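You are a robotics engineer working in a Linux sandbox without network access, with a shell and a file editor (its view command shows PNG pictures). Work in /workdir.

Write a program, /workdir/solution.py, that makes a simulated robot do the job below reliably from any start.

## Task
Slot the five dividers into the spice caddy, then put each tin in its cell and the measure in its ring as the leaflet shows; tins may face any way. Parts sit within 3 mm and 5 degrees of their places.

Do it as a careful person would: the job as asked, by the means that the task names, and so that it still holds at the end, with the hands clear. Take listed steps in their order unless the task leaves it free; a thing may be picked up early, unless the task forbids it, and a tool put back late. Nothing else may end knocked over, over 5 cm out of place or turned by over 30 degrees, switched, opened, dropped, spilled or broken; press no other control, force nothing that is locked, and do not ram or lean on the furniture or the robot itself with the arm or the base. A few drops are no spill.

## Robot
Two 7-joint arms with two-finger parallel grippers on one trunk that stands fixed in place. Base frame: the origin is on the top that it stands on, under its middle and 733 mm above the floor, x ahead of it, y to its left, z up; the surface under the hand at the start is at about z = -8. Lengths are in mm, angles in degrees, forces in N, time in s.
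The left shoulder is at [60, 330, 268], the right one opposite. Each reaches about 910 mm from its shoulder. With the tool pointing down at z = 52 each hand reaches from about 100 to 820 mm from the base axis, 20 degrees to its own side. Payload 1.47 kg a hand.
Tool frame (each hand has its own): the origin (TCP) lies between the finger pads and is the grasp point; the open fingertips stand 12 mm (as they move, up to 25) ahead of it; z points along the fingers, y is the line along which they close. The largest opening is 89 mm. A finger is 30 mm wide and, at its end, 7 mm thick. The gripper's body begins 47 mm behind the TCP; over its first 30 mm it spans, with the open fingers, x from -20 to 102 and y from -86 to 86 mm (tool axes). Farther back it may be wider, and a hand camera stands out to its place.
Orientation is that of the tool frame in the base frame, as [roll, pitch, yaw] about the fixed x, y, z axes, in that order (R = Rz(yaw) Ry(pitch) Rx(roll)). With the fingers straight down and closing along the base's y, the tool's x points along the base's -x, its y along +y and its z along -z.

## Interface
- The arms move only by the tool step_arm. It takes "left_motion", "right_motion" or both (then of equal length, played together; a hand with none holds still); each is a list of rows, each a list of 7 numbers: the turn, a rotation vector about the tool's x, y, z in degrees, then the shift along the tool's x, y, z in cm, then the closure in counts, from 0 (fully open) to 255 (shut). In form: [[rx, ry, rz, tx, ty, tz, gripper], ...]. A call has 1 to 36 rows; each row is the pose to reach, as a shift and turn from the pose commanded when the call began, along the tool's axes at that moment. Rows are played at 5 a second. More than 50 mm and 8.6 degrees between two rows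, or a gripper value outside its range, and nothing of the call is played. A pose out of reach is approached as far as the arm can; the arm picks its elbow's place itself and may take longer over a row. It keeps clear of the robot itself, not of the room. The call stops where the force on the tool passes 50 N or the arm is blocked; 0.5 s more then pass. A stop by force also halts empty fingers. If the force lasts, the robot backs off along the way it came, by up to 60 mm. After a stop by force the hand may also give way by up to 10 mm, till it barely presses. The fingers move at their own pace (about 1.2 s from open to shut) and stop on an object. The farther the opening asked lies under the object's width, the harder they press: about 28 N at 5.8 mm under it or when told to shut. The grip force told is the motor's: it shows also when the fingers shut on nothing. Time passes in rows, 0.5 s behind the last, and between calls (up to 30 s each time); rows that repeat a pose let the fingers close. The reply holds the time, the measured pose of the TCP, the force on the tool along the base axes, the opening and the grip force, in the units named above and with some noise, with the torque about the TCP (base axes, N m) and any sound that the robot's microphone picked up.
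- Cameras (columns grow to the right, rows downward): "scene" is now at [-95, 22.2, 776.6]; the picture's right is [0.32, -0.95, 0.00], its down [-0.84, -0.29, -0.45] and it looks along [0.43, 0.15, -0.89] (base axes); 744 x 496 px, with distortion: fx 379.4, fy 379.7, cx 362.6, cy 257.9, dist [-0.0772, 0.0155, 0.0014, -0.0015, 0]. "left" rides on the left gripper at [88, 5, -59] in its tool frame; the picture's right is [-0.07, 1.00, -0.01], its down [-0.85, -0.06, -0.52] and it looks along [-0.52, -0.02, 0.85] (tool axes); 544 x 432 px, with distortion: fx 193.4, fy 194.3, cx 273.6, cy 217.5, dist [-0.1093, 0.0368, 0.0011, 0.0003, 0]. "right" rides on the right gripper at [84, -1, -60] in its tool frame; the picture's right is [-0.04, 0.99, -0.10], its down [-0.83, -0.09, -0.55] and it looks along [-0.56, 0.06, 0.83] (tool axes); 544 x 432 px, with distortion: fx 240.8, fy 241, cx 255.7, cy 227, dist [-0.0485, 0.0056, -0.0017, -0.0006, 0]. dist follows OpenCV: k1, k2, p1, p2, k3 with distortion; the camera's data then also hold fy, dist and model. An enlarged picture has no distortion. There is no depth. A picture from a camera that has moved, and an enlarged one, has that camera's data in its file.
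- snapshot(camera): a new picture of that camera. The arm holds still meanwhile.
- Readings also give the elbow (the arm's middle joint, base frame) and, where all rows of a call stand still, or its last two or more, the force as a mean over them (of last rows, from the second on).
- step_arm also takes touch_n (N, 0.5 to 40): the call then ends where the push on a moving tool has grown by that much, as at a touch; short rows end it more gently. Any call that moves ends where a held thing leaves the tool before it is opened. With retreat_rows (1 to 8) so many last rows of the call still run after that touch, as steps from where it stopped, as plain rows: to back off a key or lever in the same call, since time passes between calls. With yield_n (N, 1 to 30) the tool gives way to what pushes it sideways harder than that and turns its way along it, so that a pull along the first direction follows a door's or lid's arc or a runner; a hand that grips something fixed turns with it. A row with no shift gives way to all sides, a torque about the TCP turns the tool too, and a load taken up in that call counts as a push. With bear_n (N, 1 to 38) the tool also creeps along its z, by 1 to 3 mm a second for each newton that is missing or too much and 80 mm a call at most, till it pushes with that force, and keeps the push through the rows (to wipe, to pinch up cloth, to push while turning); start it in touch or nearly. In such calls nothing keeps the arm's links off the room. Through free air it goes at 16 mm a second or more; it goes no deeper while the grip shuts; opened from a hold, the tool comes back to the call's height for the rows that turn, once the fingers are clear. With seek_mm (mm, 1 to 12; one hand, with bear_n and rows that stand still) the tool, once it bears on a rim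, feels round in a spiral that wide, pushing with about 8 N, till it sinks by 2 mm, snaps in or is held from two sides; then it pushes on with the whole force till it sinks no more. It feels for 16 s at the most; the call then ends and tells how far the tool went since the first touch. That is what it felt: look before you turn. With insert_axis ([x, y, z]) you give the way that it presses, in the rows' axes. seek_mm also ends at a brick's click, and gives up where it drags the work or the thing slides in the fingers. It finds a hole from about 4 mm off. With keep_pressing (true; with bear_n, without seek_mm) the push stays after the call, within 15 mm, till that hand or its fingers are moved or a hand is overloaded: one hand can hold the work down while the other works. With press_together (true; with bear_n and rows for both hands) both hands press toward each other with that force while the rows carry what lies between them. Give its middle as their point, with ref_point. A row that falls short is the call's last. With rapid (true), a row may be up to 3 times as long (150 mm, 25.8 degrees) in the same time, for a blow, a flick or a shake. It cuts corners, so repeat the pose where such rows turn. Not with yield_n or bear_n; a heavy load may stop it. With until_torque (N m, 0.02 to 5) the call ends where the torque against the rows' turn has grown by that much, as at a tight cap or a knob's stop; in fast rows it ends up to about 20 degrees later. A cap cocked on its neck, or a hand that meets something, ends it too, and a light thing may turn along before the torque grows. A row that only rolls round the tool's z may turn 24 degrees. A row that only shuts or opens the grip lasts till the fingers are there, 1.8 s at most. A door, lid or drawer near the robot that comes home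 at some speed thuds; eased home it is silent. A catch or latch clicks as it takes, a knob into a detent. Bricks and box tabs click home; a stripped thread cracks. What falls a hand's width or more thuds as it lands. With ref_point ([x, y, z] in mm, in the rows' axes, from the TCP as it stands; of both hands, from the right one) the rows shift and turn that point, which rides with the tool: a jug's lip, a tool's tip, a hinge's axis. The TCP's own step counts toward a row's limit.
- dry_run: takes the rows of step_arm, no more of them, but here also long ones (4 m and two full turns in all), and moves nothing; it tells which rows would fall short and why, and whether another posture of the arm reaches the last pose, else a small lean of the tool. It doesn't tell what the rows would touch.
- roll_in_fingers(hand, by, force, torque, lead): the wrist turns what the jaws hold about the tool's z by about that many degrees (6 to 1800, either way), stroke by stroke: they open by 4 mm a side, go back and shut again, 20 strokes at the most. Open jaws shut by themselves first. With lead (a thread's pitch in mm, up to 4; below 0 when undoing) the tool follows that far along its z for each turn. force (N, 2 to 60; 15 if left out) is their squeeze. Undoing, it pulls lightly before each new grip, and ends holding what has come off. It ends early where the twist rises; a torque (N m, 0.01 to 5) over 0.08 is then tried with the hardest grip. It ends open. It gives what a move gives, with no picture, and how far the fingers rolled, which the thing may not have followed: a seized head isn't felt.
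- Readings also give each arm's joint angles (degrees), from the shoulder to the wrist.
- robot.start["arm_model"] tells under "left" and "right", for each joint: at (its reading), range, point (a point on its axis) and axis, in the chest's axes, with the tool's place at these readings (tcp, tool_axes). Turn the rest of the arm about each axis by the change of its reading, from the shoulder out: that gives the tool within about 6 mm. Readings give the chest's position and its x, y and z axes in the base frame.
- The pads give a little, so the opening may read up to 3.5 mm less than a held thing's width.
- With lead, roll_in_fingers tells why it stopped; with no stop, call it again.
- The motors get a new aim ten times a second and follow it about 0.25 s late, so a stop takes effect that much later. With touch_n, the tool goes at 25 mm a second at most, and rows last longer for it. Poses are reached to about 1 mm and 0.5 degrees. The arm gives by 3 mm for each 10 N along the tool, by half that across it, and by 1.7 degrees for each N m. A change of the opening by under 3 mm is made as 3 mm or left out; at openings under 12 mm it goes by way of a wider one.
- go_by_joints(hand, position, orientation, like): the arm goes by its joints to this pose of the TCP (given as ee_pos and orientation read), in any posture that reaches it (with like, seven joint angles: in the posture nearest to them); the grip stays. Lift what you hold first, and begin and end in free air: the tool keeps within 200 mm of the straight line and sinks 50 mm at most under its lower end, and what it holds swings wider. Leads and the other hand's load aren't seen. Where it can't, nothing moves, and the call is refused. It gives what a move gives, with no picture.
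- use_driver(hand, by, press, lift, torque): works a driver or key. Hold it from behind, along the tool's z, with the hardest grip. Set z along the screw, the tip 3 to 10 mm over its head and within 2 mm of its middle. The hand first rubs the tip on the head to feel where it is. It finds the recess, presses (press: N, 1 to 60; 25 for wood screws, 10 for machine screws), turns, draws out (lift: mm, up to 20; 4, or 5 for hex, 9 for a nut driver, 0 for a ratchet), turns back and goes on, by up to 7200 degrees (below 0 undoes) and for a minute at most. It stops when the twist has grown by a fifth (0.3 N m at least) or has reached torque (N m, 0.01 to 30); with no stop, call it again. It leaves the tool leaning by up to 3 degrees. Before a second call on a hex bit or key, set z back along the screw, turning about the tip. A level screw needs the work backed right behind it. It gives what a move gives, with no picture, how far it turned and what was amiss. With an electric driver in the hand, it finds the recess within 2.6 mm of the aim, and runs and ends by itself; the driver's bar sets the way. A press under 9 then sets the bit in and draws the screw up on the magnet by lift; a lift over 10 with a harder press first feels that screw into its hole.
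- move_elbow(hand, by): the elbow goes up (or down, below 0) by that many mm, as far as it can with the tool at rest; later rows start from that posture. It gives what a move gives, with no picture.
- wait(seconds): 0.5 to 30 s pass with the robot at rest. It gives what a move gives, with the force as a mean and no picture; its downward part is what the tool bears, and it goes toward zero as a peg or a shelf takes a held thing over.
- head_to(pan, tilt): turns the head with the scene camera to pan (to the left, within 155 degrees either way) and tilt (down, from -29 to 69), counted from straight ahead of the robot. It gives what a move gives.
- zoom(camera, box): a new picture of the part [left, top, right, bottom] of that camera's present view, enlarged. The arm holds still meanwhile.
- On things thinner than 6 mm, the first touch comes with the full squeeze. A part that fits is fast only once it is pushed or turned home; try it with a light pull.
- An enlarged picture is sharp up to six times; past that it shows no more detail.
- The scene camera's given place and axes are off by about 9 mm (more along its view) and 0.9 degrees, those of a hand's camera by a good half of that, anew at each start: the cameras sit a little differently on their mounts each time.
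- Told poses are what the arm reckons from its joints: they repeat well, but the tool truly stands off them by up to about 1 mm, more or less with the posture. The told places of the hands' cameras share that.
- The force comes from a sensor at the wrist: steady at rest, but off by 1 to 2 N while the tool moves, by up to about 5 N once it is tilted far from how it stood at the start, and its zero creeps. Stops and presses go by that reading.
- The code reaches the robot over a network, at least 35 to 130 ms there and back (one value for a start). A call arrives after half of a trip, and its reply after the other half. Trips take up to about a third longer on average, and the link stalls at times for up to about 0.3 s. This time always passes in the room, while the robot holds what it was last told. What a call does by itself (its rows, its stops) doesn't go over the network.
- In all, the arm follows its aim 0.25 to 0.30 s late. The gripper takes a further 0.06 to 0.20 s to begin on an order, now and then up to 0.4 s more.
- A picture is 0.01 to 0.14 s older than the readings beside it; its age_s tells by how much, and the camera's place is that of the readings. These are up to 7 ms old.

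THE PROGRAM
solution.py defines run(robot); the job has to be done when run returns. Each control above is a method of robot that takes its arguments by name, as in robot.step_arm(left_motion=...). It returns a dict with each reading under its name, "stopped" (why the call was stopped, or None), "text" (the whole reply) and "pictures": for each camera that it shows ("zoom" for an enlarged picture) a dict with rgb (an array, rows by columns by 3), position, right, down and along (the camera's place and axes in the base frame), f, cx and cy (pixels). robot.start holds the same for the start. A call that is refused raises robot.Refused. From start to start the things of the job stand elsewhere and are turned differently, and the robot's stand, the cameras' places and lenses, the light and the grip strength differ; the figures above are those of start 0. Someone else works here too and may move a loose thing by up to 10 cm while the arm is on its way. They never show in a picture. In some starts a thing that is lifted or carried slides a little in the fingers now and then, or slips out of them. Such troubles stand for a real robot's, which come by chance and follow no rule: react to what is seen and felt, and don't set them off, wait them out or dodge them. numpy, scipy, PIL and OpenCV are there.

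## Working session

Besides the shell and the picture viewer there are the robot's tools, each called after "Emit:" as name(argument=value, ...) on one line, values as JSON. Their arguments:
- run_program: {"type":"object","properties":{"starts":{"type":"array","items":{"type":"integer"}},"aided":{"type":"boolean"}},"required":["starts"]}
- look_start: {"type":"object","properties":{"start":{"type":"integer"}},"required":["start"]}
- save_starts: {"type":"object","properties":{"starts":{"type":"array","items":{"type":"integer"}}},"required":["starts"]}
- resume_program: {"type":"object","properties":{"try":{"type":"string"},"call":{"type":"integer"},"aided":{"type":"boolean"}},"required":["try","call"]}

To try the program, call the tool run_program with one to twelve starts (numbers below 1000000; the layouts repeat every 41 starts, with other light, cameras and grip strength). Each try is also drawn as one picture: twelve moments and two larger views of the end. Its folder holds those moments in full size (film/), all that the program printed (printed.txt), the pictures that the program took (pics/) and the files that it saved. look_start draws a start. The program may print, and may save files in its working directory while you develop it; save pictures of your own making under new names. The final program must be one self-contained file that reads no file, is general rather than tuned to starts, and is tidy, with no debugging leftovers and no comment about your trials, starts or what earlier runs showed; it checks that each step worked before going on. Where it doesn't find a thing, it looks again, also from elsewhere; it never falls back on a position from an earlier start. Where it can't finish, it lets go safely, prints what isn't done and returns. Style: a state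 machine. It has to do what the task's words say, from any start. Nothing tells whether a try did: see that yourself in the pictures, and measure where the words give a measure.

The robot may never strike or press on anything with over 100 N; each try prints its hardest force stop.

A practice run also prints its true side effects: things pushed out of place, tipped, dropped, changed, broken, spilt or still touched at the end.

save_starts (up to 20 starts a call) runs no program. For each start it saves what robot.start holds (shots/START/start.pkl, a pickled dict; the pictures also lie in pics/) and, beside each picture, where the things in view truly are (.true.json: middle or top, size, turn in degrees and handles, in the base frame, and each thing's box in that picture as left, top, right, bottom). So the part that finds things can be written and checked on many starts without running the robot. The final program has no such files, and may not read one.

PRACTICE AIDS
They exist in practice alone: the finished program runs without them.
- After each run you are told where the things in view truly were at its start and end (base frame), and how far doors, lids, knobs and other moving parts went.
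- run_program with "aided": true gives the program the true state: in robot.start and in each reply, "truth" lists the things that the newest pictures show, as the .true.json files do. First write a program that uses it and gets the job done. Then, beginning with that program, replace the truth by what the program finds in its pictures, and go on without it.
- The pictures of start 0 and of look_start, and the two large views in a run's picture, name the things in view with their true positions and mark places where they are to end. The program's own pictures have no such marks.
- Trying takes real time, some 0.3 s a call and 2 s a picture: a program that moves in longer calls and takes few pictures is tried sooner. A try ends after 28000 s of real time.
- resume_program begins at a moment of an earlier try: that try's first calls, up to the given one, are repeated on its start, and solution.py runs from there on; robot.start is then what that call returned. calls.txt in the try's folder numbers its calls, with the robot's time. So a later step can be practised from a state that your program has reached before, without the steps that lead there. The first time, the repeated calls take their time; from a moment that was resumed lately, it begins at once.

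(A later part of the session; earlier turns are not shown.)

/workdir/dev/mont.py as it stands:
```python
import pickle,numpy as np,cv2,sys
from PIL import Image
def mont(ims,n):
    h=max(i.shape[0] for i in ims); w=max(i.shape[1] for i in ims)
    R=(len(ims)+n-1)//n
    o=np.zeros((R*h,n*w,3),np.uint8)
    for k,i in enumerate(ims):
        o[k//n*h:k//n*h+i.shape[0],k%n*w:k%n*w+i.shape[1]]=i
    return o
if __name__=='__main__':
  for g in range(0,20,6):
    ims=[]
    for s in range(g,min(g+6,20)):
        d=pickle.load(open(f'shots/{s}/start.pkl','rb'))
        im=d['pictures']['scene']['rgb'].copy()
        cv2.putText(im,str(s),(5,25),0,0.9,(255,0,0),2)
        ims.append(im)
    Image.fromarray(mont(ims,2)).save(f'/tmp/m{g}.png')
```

```bash
cd /workdir && cat > /tmp/b.py <<'E'
import sys; sys.path.insert(0,'dev')
from mont import *
import json
for g in range(6,42,12):
    ims=[]
    for s in range(g,g+12):
        d=pickle.load(open(f'shots/{s}/start.pkl','rb'))
        im=d['pictures']['scene']['rgb'].copy()
        im=cv2.resize(im,(620,413),interpolation=cv2.INTER_AREA)
        cv2.putText(im,str(s),(5,25),0,0.9,(255,0,0),2)
        ims.append(im)
    Image.fromarray(mont(ims,3)).save(f'/tmp/m{g}.png')
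for s in range(48):
    d=pickle.load(open(f'shots/{s}/start.pkl','rb'))
    p=d['pictures']['scene']
    th={}
    for c in ['scene','left','right']:
        for t in json.load(open(f'shots/{s}/pics/000_{c}.true.json'))['things']: th[(t['name'],tuple(t['centre']))]=t
    cad=[t for t in th.values() if 'bamboo' in t['name']][0]
    dv=np.array([t['centre'] for t in th.values() if 'divider' in t['name']])
    tn=np.array([t['centre'] for t in th.values() if t['name'].endswith(' tin')])
    print(s,'cam',p['position'].round().astype(int),int(p['f']),p['rgb'].shape[:2],d.get('head pan, tilt'),'cad',[int(x) for x in cad['centre']],int(cad['size'][0]),int(cad['yaw']),'dv',dv.min(0)[:2].astype(int),dv.max(0)[:2].astype(int),'tin',tn.min(0)[:2].astype(int),tn.max(0)[:2].astype(int),'tilt',[(t['name'][:5],t['tilt']) for t in th.values() if t['tilt']>1], set(t['name'] for t in th.values() if not any(k in t['name'] for k in('tin','caddy'))) or '')
E
python3 /tmp/b.py
```

```text
0 cam [-95  22 777] 379 (496, 744) [18.9, 63.2] cad [326, 167, 12] 312 -16 dv [313 420] [333 608] tin [ 136 -257] [500 -32] tilt [] 
1 cam [ -39 2146 1243] 616 (496, 744) None cad [310, 263, 17] 311 153 dv [429 518] [491 679] tin [ 108 -169] [430  98] tilt [] 
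2 cam [-76   8 793] 408 (496, 744) [5.3, 51.1] cad [534, -50, -163] 280 -17 dv [ 477 -492] [ 507 -306] tin [396 167] [777 369] tilt [] 
3 cam [-88  -1 779] 397 (496, 744) [-0.5, 61.2] cad [320, 39, 12] 283 152 dv [274 270] [313 436] tin [ 179 -409] [ 546 -178] tilt [] 
4 cam [-82  -5 785] 325 (496, 744) [-3.9, 56.3] cad [567, -75, -159] 308 -16 dv [ 507 -461] [ 523 -276] tin [447 195] [803 400] tilt [('garli', 13), ('poppy', 15)] 
5 cam [-90  20 781] 322 (496, 744) [16.1, 59.7] cad [332, 133, 17] 311 -7 dv [441 356] [470 562] tin [ 125 -270] [440 -53] tilt [] 
6 cam [-94  20 777] 365 (496, 744) [17.1, 62.5] cad [355, 191, 15] 301 70 dv [446 435] [486 612] tin [ 107 -238] [432 -12] tilt [] 
7 cam [-84  11 784] 381 (496, 744) [8.2, 57.3] cad [525, 11, -164] 297 174 dv [ 528 -417] [ 539 -259] tin [376 201] [769 423] tilt [] 
8 cam [ 1199 -1677  1193] 629 (496, 744) None cad [618, 18, -158] 310 166 dv [ 504 -407] [ 560 -216] tin [492 228] [848 440] tilt [('fenne', 15)] 
9 cam [ 1420 -1209  1021] 629 (496, 744) None cad [603, -61, -158] 310 180 dv [ 595 -506] [ 625 -322] tin [379 116] [724 390] tilt [('cinna', 13)] 
10 cam [1012 -879 1256] 622 (496, 744) None cad [585, -37, -163] 279 77 dv [ 469 -449] [ 513 -287] tin [460 197] [704 382] tilt [('orega', 89)] 
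11 cam [-93  19 777] 377 (496, 744) [15.6, 62.6] cad [299, 148, 11] 278 -70 dv [254 388] [308 542] tin [  76 -303] [ 514 -136] tilt [] 
12 cam [1430 -634  899] 629 (496, 744) None cad [558, -47, -159] 310 98 dv [ 580 -456] [ 623 -275] tin [408 154] [757 417] tilt [] 
13 cam [-95   1 774] 327 (496, 744) [0.8, 65.4] cad [275, 112, 12] 291 -171 dv [292 392] [304 549] tin [  40 -361] [ 460 -127] tilt [] 
14 cam [-92 -28 781] 351 (496, 744) [-22.4, 59.4] cad [570, -163, -156] 306 154 dv [ 447 -606] [ 491 -429] tin [416  36] [762 244] tilt [] 
15 cam [-81   6 786] 378 (496, 744) [4.7, 55.5] cad [620, -7, -156] 301 -9 dv [ 489 -411] [ 541 -255] tin [507 131] [850 411] tilt [] 
16 cam [-96   5 773] 422 (496, 744) [4.7, 66.5] cad [237, 103, 15] 297 156 dv [289 326] [318 485] tin [  76 -361] [ 399 -169] tilt [] 
17 cam [-82  -2 785] 409 (496, 744) [-1.7, 56.3] cad [545, -24, -162] 286 95 dv [ 631 -464] [ 653 -292] tin [428 232] [796 393] tilt [] 
18 cam [-86 -24 785] 365 (496, 744) [-18.1, 56.6] cad [506, -56, -161] 310 93 dv [ 503 -511] [ 531 -311] tin [374 155] [732 402] tilt [] 
19 cam [-80  -1 788] 385 (496, 744) [-0.6, 54.5] cad [581, -5, -164] 312 164 dv [ 503 -388] [ 544 -205] tin [483 250] [827 445] tilt [] 
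20 cam [1114 -971 1253] 661 (496, 744) None cad [521, -18, -160] 291 -103 dv [ 527 -467] [ 538 -285] tin [442 195] [837 394] tilt [] 
21 cam [ 1550 -1108  1218] 629 (496, 744) None cad [579, -19, -164] 294 -158 dv [ 505 -428] [ 523 -252] tin [424 239] [834 442] tilt [] 
22 cam [-100   27  774] 367 (496, 744) [24.1, 65.1] cad [303, 211, 10] 303 -82 dv [294 477] [341 661] tin [ 127 -220] [473 -15] tilt [] 
23 cam [-86 -12 783] 387 (496, 744) [-9.2, 58.2] cad [588, -79, -164] 295 111 dv [ 611 -491] [ 648 -315] tin [387 156] [746 406] tilt [] 
24 cam [1244 -815 1296] 622 (496, 744) None cad [574, -93, -158] 287 -180 dv [ 571 -534] [ 609 -374] tin [394 157] [813 334] tilt [] 
25 cam [-83 -11 786] 386 (496, 744) [-8.3, 56.0] cad [562, -143, -159] 289 -6 dv [ 495 -531] [ 540 -363] tin [440  85] [782 304] tilt [] 
26 cam [-96   1 773] 361 (496, 744) [0.7, 66.3] cad [356, 38, 12] 292 158 dv [410 261] [454 446] tin [  29 -390] [ 443 -161] tilt [] 
27 cam [-82   0 785] 381 (496, 744) [-0.1, 56.5] cad [521, -21, -158] 317 85 dv [ 473 -468] [ 497 -271] tin [397 187] [763 386] tilt [] 
28 cam [1256 -895  917] 635 (496, 744) None cad [584, 38, -156] 301 -21 dv [ 492 -413] [ 555 -236] tin [489 219] [851 450] tilt [('cayen', 14)] 
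29 cam [-82   9 787] 378 (496, 744) [6.7, 55.4] cad [578, 81, -160] 313 176 dv [ 464 -243] [ 652 -225] tin [364 309] [770 622] tilt [] 
30 cam [ 1333 -1084  1253] 610 (496, 744) None cad [589, -9, -165] 310 -97 dv [ 417 -331] [ 598 -312] tin [429 248] [768 426] tilt [] 
31 cam [-86  -5 782] 303 (496, 744) [-3.7, 59.1] cad [516, -67, -158] 304 174 dv [ 520 -448] [ 536 -270] tin [386 113] [731 352] tilt [] 
32 cam [-101   36  777] 356 (496, 744) [31.0, 62.7] cad [312, 362, 16] 294 -6 dv [384 575] [409 747] tin [  27 -104] [392 123] tilt [] 
33 cam [ 162 1679 1110] 641 (496, 744) None cad [390, 294, 9] 287 175 dv [500 509] [556 685] tin [ 106 -130] [476  75] tilt [] 
34 cam [1700 -959 1042] 667 (496, 744) None cad [578, -42, -165] 308 -6 dv [ 509 -452] [ 541 -269] tin [369 235] [756 432] tilt [] 
35 cam [ 1169 -1308  1244] 654 (496, 744) None cad [603, -86, -157] 310 -4 dv [ 489 -505] [ 504 -299] tin [412 173] [772 380] tilt [] 
36 cam [-97  25 776] 370 (496, 744) [21.2, 63.6] cad [280, 213, 15] 287 177 dv [307 426] [328 624] tin [ 102 -225] [455 -33] tilt [] 
37 cam [-74 -12 797] 299 (496, 744) [-7.9, 48.5] cad [650, -93, -164] 310 -170 dv [ 664 -565] [ 685 -386] tin [397 106] [752 313] tilt [] 
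38 cam [-85  12 784] 342 (496, 744) [8.8, 57.5] cad [574, 20, -166] 285 -12 dv [ 560 -453] [ 570 -283] tin [383 207] [733 402] tilt [] 
39 cam [ 1152 -1684  1253] 641 (496, 744) None cad [527, -9, -159] 310 -98 dv [ 460 -467] [ 496 -243] tin [417 219] [734 422] tilt [] 
40 cam [1351 -734 1267] 635 (496, 744) None cad [578, -173, -164] 282 6 dv [ 598 -581] [ 603 -400] tin [380  98] [745 283] tilt [] 
41 cam [-94  20 776] 344 (496, 744) [16.9, 63.3] cad [326, 167, 12] 312 -16 dv [313 420] [333 608] tin [ 136 -257] [500 -32] tilt [] 
42 cam [-98  24 775] 372 (496, 744) [21.3, 64.4] cad [310, 263, 17] 311 153 dv [429 518] [491 679] tin [  49 -169] [430  98] tilt [] 
43 cam [-77  10 769] 298 (496, 744) [7.0, 58.6] cad [534, -50, -163] 280 -17 dv [ 477 -492] [ 507 -306] tin [396 167] [777 369] tilt [] 
44 cam [-89   3 778] 392 (496, 744) [2.5, 61.8] cad [320, 39, 12] 283 152 dv [274 270] [313 436] tin [ 179 -409] [ 546 -178] tilt [] 
45 cam [-82   2 786] 414 (496, 744) [1.3, 55.8] cad [567, -75, -159] 308 -16 dv [ 507 -461] [ 524 -276] tin [447 195] [803 400] tilt [('garli', 13), ('poppy', 15)] 
46 cam [-91  14 778] 347 (496, 744) [11.6, 62.1] cad [332, 133, 17] 311 -7 dv [441 356] [470 562] tin [ 125 -270] [440 -53] tilt [] 
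47 cam [-93  20 777] 379 (496, 744) [16.5, 62.5] cad [355, 191, 15] 301 70 dv [446 435] [486 612] tin [ 107 -238] [432 -12] tilt [] 
```

View /tmp/m6.png

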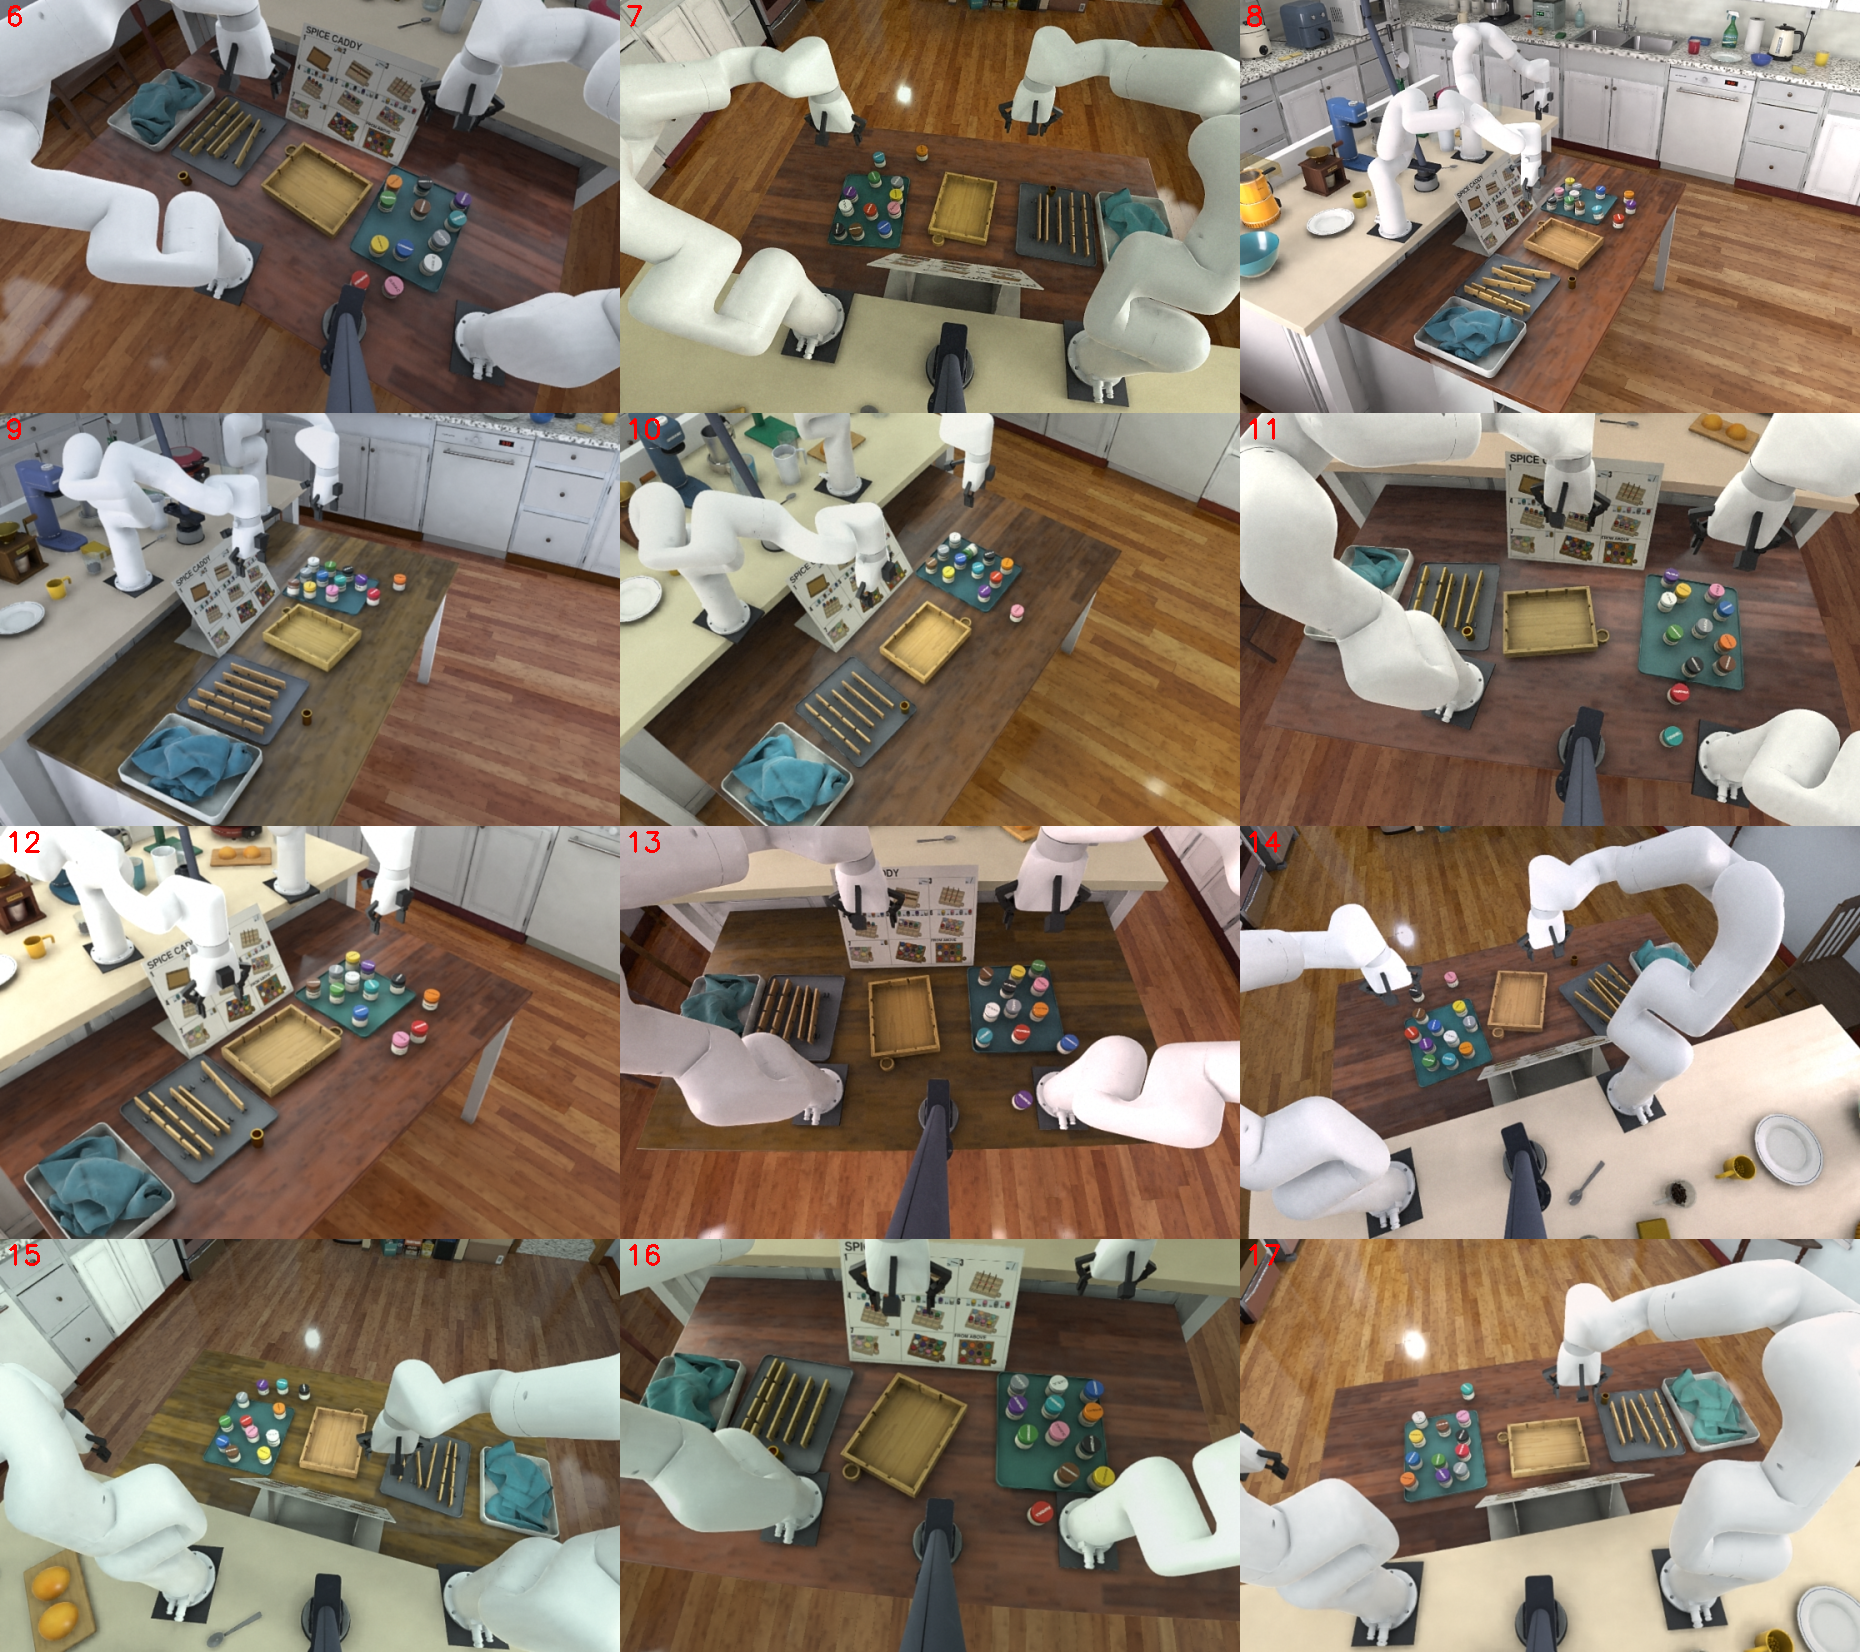

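View /tmp/m18.png

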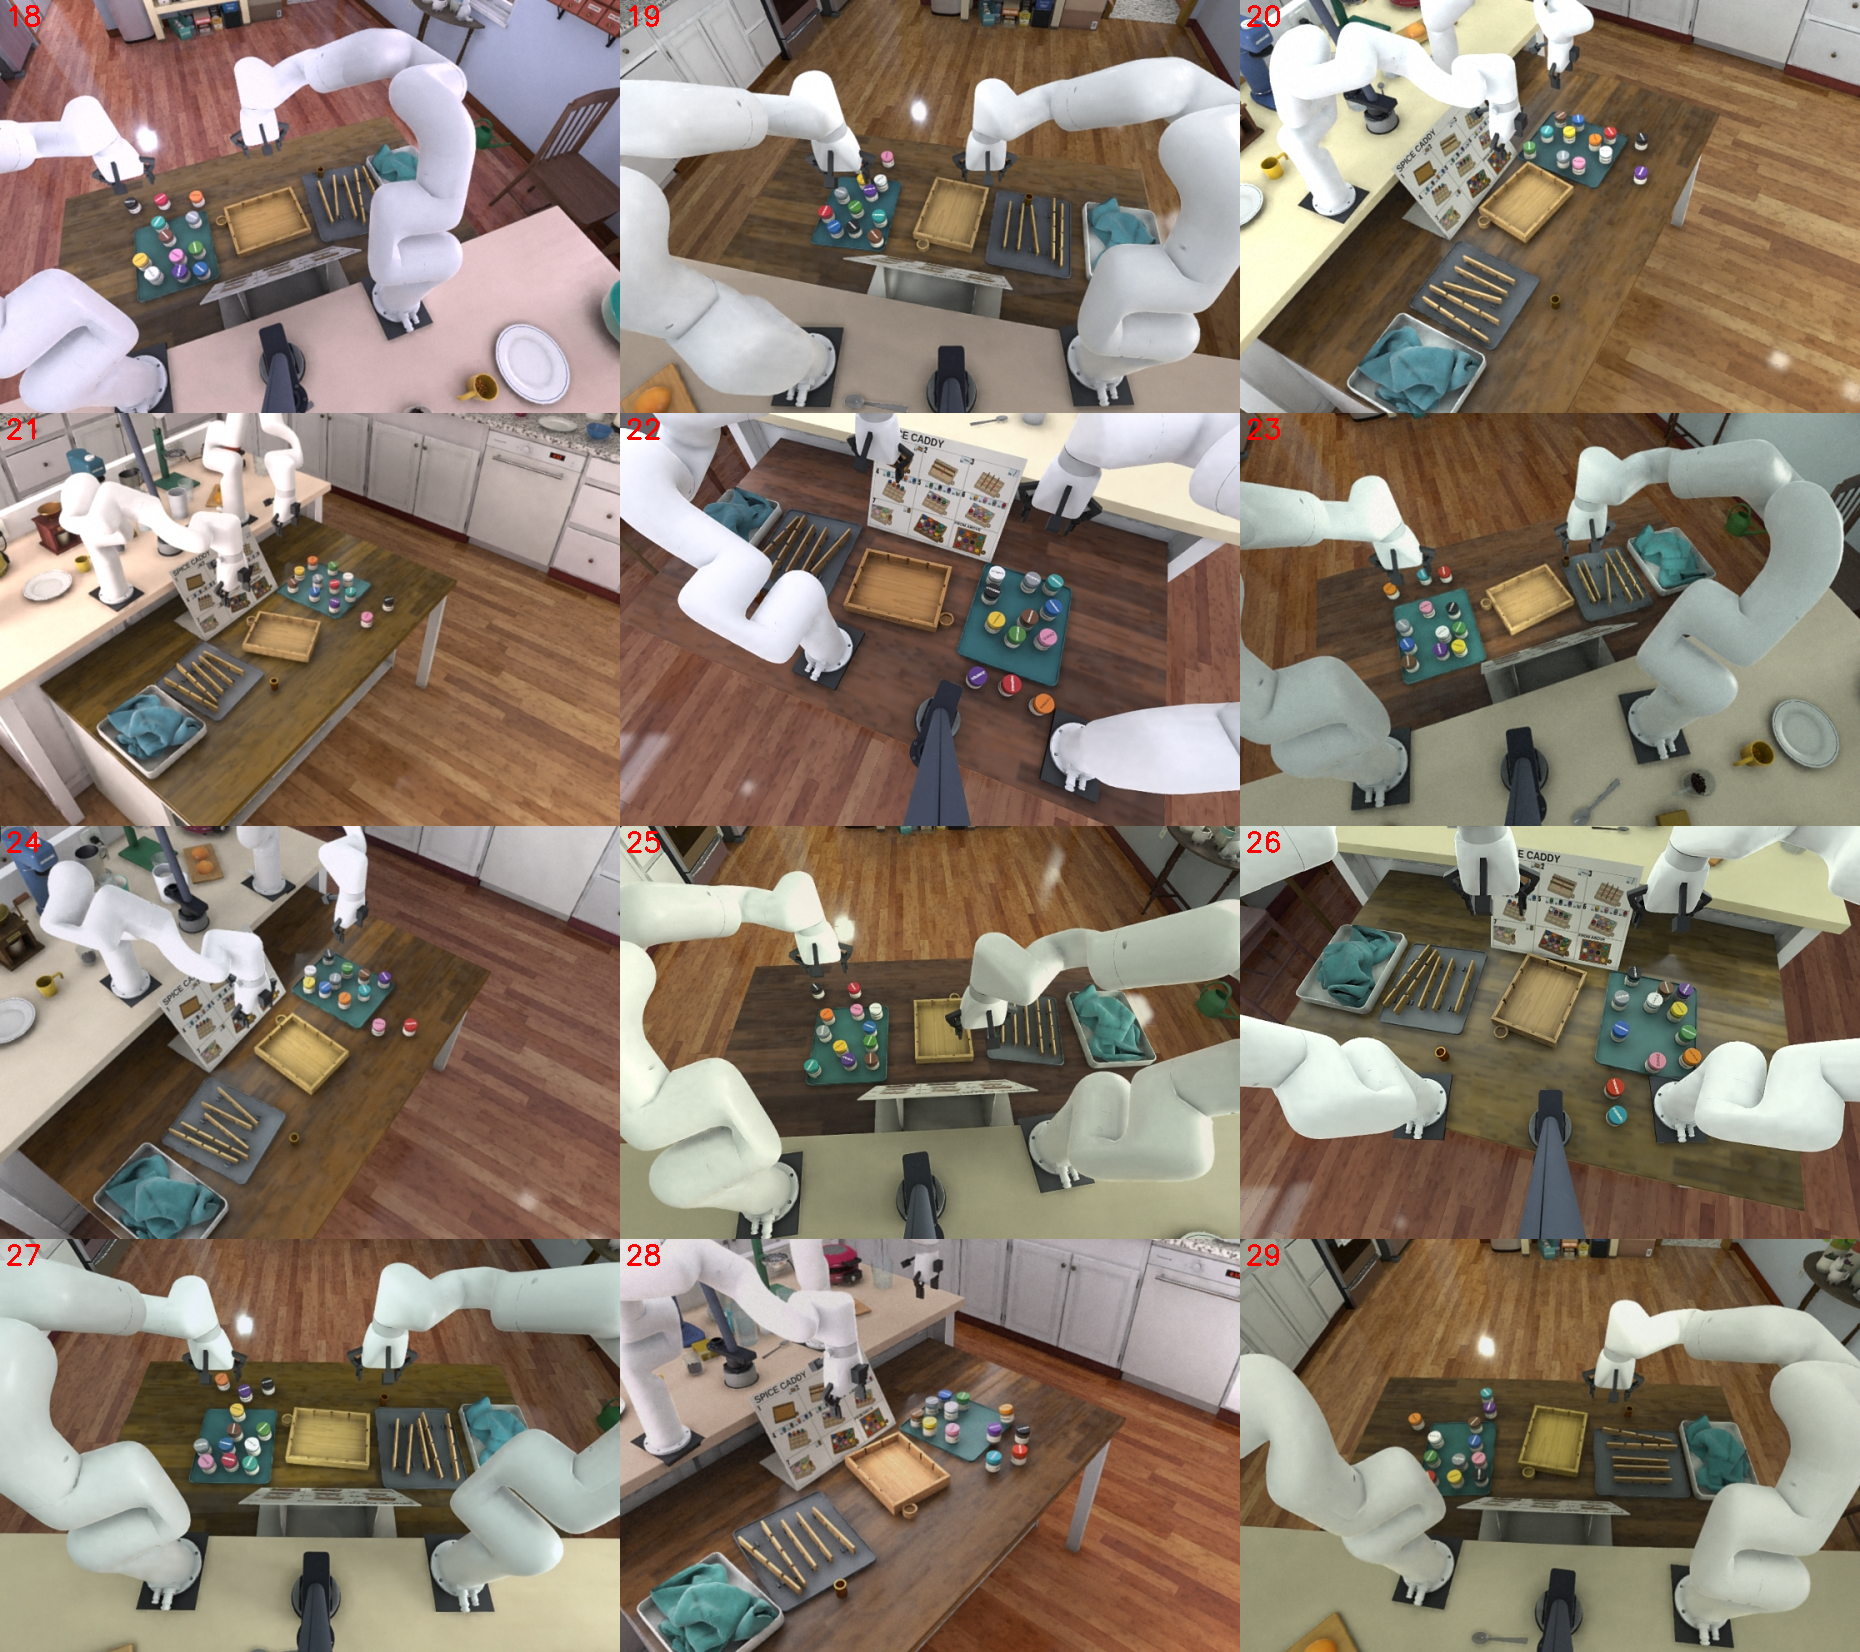

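View /tmp/m30.png

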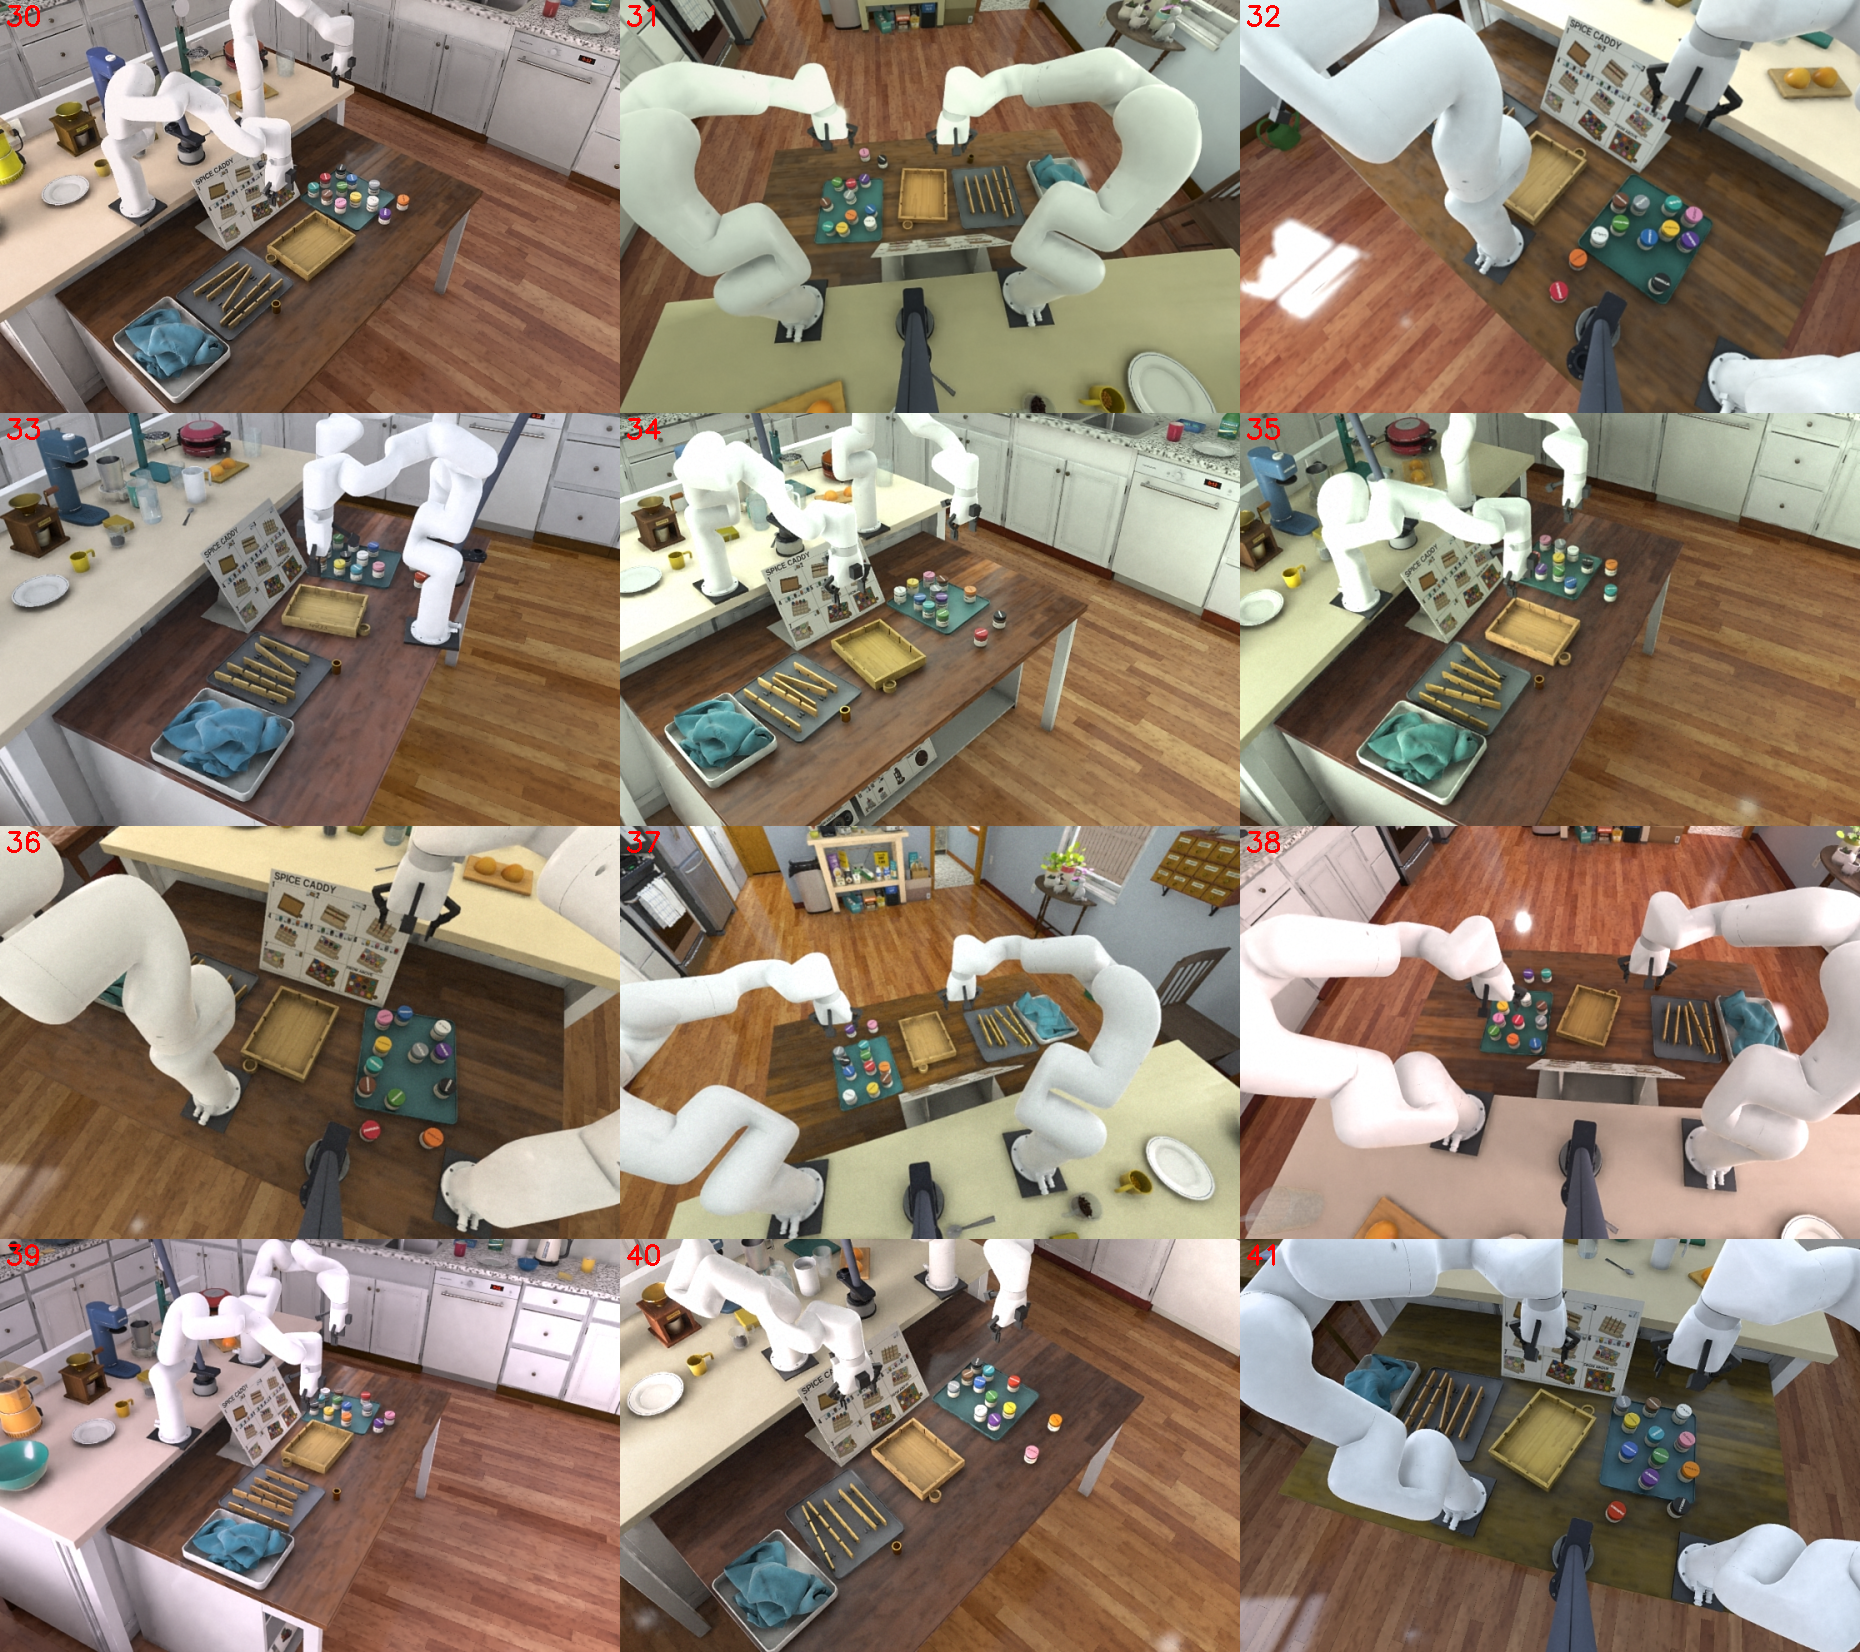

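```bash
cd /workdir && cat > dev/base0.py <<'E'
import numpy as np, pickle, time
from scipy.spatial.transform import Rotation as Rot
def pose(r,h):
    return np.array(r[h+'_ee_pos'],float), Rot.from_euler('xyz',r[h+'_orientation'],degrees=True).as_matrix()
def down(yaw,tilt=0):
    return Rot.from_euler('z',yaw,degrees=True).as_matrix()@np.diag([-1.,1,-1])@Rot.from_euler('y',tilt,degrees=True).as_matrix()
class B:
    def __init__(s,robot):
        s.robot=robot; s.r=robot.start; s.g={'left':0,'right':0}; s.n=0
    def move(s,h,p,R,g=None,**kw):
        p0,R0=pose(s.r,h)
        if g is not None: s.g[h]=g
        d=R0.T@(np.array(p)-p0); w=Rot.from_matrix(R0.T@R).as_rotvec(degrees=True)
        n=int(max(1,np.ceil(np.linalg.norm(d)/40),np.ceil(np.linalg.norm(w)/8)))
        rows=[[*(w*k/n),*(d*k/n/10),s.g[h]] for k in range(1,n+1)]
        s.r=s.robot.step_arm(**{h+'_motion':[[float(x) for x in r] for r in rows]},**kw)
        print(h,np.round(p,1),'->',s.r[h+'_ee_pos'],s.r[h+'_orientation'],s.r[h+'_joint angles'],s.r['stopped'],list(s.r['pictures']))
        return s.r
    def save(s,name,r):
        pickle.dump(r,open(name+'.pkl','wb'))
E
cat dev/base0.py > solution.py; cat >> solution.py <<'E'
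def run(robot):
    b=B(robot)
    print(robot.start.get('truth'))
    t=time.time()
    r=b.move('left',[350,450,200],down(0,30))
    print(r['text'],time.time()-t); print({k:v for k,v in r.items() if k not in('pictures','text')})
    b.move('right',[350,-300,300],down(0))
    t=time.time()
    r=robot.snapshot(camera='scene'); print(r['text'],time.time()-t,r.keys())
    r=robot.zoom(camera='scene',box=[290,30,510,200]); print(r['text'],{k:(v if k!='rgb' else v.shape) for k,v in r['pictures']['zoom'].items()}); b.save('z1',r)
    r=robot.zoom(camera='scene',box=[350,110,480,200]); b.save('z2',r)
    r=robot.zoom(camera='scene',box=[270,170,440,320]); b.save('z3',r)
    b.move('left',[380,500,120],down(0,30))
    r=robot.snapshot(camera='left'); b.save('l1',r)
    r=robot.zoom(camera='left',box=[136,108,408,324]); b.save('l2',r);print(r['text'],{k:(v if k!='rgb' else v.shape) for k,v in r['pictures']['zoom'].items()})
    b.move('left',[350,400,100],down(90,-10))
    r=robot.snapshot(camera='left'); b.save('l3',r)
    r=robot.zoom(camera='left',box=[136,60,408,276]); b.save('l4',r)
    b.move('left',[380,167,150],down(0,30))
    r=robot.snapshot(camera='left'); b.save('l5',r)
    r=robot.zoom(camera='left',box=[136,108,408,324]); b.save('l6',r)
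    print(robot.dry_run(left_motion=[[0,0,0,-30,0,0,0],[0,0,0,-60,0,0,0]]))
E
```

```text
(no output)
```

Emit:
run_program(starts=[0], aided=true)

```text
start 0: the program ran to its end; ended at 14 s after 16 calls; force stops 0; side effects: none; picture: runs/004_start0/film.png
truly, at the start (base frame, mm): bamboo spice caddy middle [326.0, 167.0, 12.0], turned -16.0 degrees; long caddy divider middle [313.0, 608.0, 11.0], turned -177.0 degrees; long caddy divider middle [316.0, 561.0, 11.0], turned -177.0 degrees; short caddy divider middle [333.0, 515.0, 11.0], turned -164.0 degrees; short caddy divider middle [322.0, 467.0, 11.0], turned -177.0 degrees; short caddy divider middle [324.0, 420.0, 11.0], turned -177.0 degrees; caraway tin middle [318.0, -80.0, 26.0], turned 67.0 degrees; cayenne tin middle [306.0, -257.0, 26.0], turned 86.0 degrees; cinnamon tin middle [497.0, -124.0, 26.0], turned 53.0 degrees; fennel tin middle [392.0, -146.0, 26.0], turned 141.0 degrees; garlic tin middle [500.0, -220.0, 26.0], turned 54.0 degrees; juniper tin middle [252.0, -150.0, 26.0], turned -114.0 degrees; nigella tin middle [196.0, -242.0, 22.0], turned 167.0 degrees; oregano tin middle [324.0, -168.0, 26.0], turned -100.0 degrees; paprika tin middle [136.0, -80.0, 22.0], turned 69.0 degrees; poppy tin middle [475.0, -32.0, 26.0], turned -156.0 degrees
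truly, at the end (base frame, mm): bamboo spice caddy middle [326.0, 167.0, 12.0], turned -16.0 degrees; long caddy divider middle [313.0, 608.0, 11.0], turned -177.0 degrees; long caddy divider middle [316.0, 561.0, 11.0], turned -177.0 degrees; short caddy divider middle [333.0, 515.0, 11.0], turned -164.0 degrees; short caddy divider middle [322.0, 467.0, 11.0], turned -177.0 degrees; short caddy divider middle [324.0, 420.0, 11.0], turned -177.0 degrees; caraway tin middle [318.0, -80.0, 26.0], turned 67.0 degrees; cayenne tin middle [306.0, -257.0, 26.0], turned 86.0 degrees; cinnamon tin middle [497.0, -124.0, 26.0], turned 53.0 degrees; fennel tin middle [392.0, -146.0, 26.0], turned 141.0 degrees; garlic tin middle [500.0, -220.0, 26.0], turned 54.0 degrees; juniper tin middle [252.0, -150.0, 26.0], turned -114.0 degrees; nigella tin middle [196.0, -242.0, 22.0], turned 167.0 degrees; oregano tin middle [324.0, -168.0, 26.0], turned -100.0 degrees; paprika tin middle [136.0, -80.0, 22.0], turned 69.0 degrees; poppy tin middle [475.0, -32.0, 26.0], turned -156.0 degrees
eaches the last pose from here)', 'left hand would fall short': 'row 1, 2 (row 1: joint 1 at its end (1 is at the shoulder); short by 12.0 mm and 0.0 degrees; no clear posture reaches the last pose from here)', 'truth': [{'name': 'bamboo spice caddy', 'centre': [326.0, 167.0, 12.0], 'size': [312.0, 208.0, 40.0], 'yaw': -16.0, 'tilt': 0, 'foot_top_z': [-8.0, 32.0]}, {'name': 'long caddy divider', 'centre': [313.0, 608.0, 11.0], 'size': [259.0, 6.0, 29.0], 'yaw': -177.0, 'tilt': 0, 'foot_top_z': [-3.0, 26.0]}, {'name': 'long caddy divider', 'centre': [316.0, 561.0, 11.0], 'size': [259.0, 6.0, 29.0], 'yaw': -177.0, 'tilt': 0, 'foot_top_z': [-3.0, 26.0]}, {'name': 'short caddy divider', 'centre': [333.0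, 515.0, 11.0], 'size': [196.0, 6.0, 29.0], 'yaw': -164.0, 'tilt': 0, 'foot_top_z': [-3.0, 26.0]}, {'name': 'short caddy divider', 'centre': [322.0, 467.0, 11.0], 'size': [196.0, 6.0, 29.0], 'yaw': -177.0, 'tilt': 0, 'foot_top_z': [-3.0, 26.0]}, {'name': 'short caddy divider', 'centre': [324.0, 420.0, 11.0], 'size': [196.0, 6.0, 29.0], 'yaw': -177.0, 'tilt': 0, 'foot_top_z': [-3.0, 26.0]}, {'name': 'caraway tin', 'centre': [318.0, -80.0, 26.0], 'size': [46.0, 46.0, 58.0], 'yaw': 67.0, 'tilt': 0, 'foot_top_z': [-4.0, 55.0]}, {'name': 'cayenne tin', 'centre': [306.0, -257.0, 26.0], 'size': [46.0, 46.0, 58.0], 'yaw': 86.0, 'tilt': 0, 'foot_top_z': [-4.0, 55.0]}, {'name': 'cinnamon tin', 'centre': [497.0, -124.0, 26.0], 'size': [46.0, 46.0, 58.0], 'yaw': 53.0, 'tilt': 0, 'foot_top_z': [-4.0, 55.0]}, {'name': 'fennel tin', 'centre': [392.0, -146.0, 26.0], 'size': [46.0, 46.0, 58.0], 'yaw': 141.0, 'tilt': 0, 'foot_top_z': [-4.0, 55.0]}, {'name': 'garlic tin', 'centre': [500.0, -220.0, 26.0], 'size': [46.0, 46.0, 58.0], 'yaw': 54.0, 'tilt': 0, 'foot_top_z': [-4.0, 55.0]}, {'name': 'juniper tin', 'centre': [252.0, -150.0, 26.0], 'size': [46.0, 46.0, 58.0], 'yaw': -114.0, 'tilt': 0, 'foot_top_z': [-4.0, 55.0]}, {'name': 'nigella tin', 'centre': [196.0, -242.0, 22.0], 'size': [46.0, 46.0, 58.0], 'yaw': 167.0, 'tilt': 0, 'foot_top_z': [-8.0, 51.0]}, {'name': 'oregano tin', 'centre': [324.0, -168.0, 26.0], 'size': [46.0, 46.0, 58.0], 'yaw': -100.0, 'tilt': 0, 'foot_top_z': [-4.0, 55.0]}, {'name': 'paprika tin', 'centre': [136.0, -80.0, 22.0], 'size': [46.0, 46.0, 58.0], 'yaw': 69.0, 'tilt': 0, 'foot_top_z': [-8.0, 51.0]}, {'name': 'poppy tin', 'centre': [475.0, -32.0, 26.0], 'size': [46.0, 46.0, 58.0], 'yaw': -156.0, 'tilt': 0, 'foot_top_z': [-4.0, 55.0]}], 'pictures': {}}
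```

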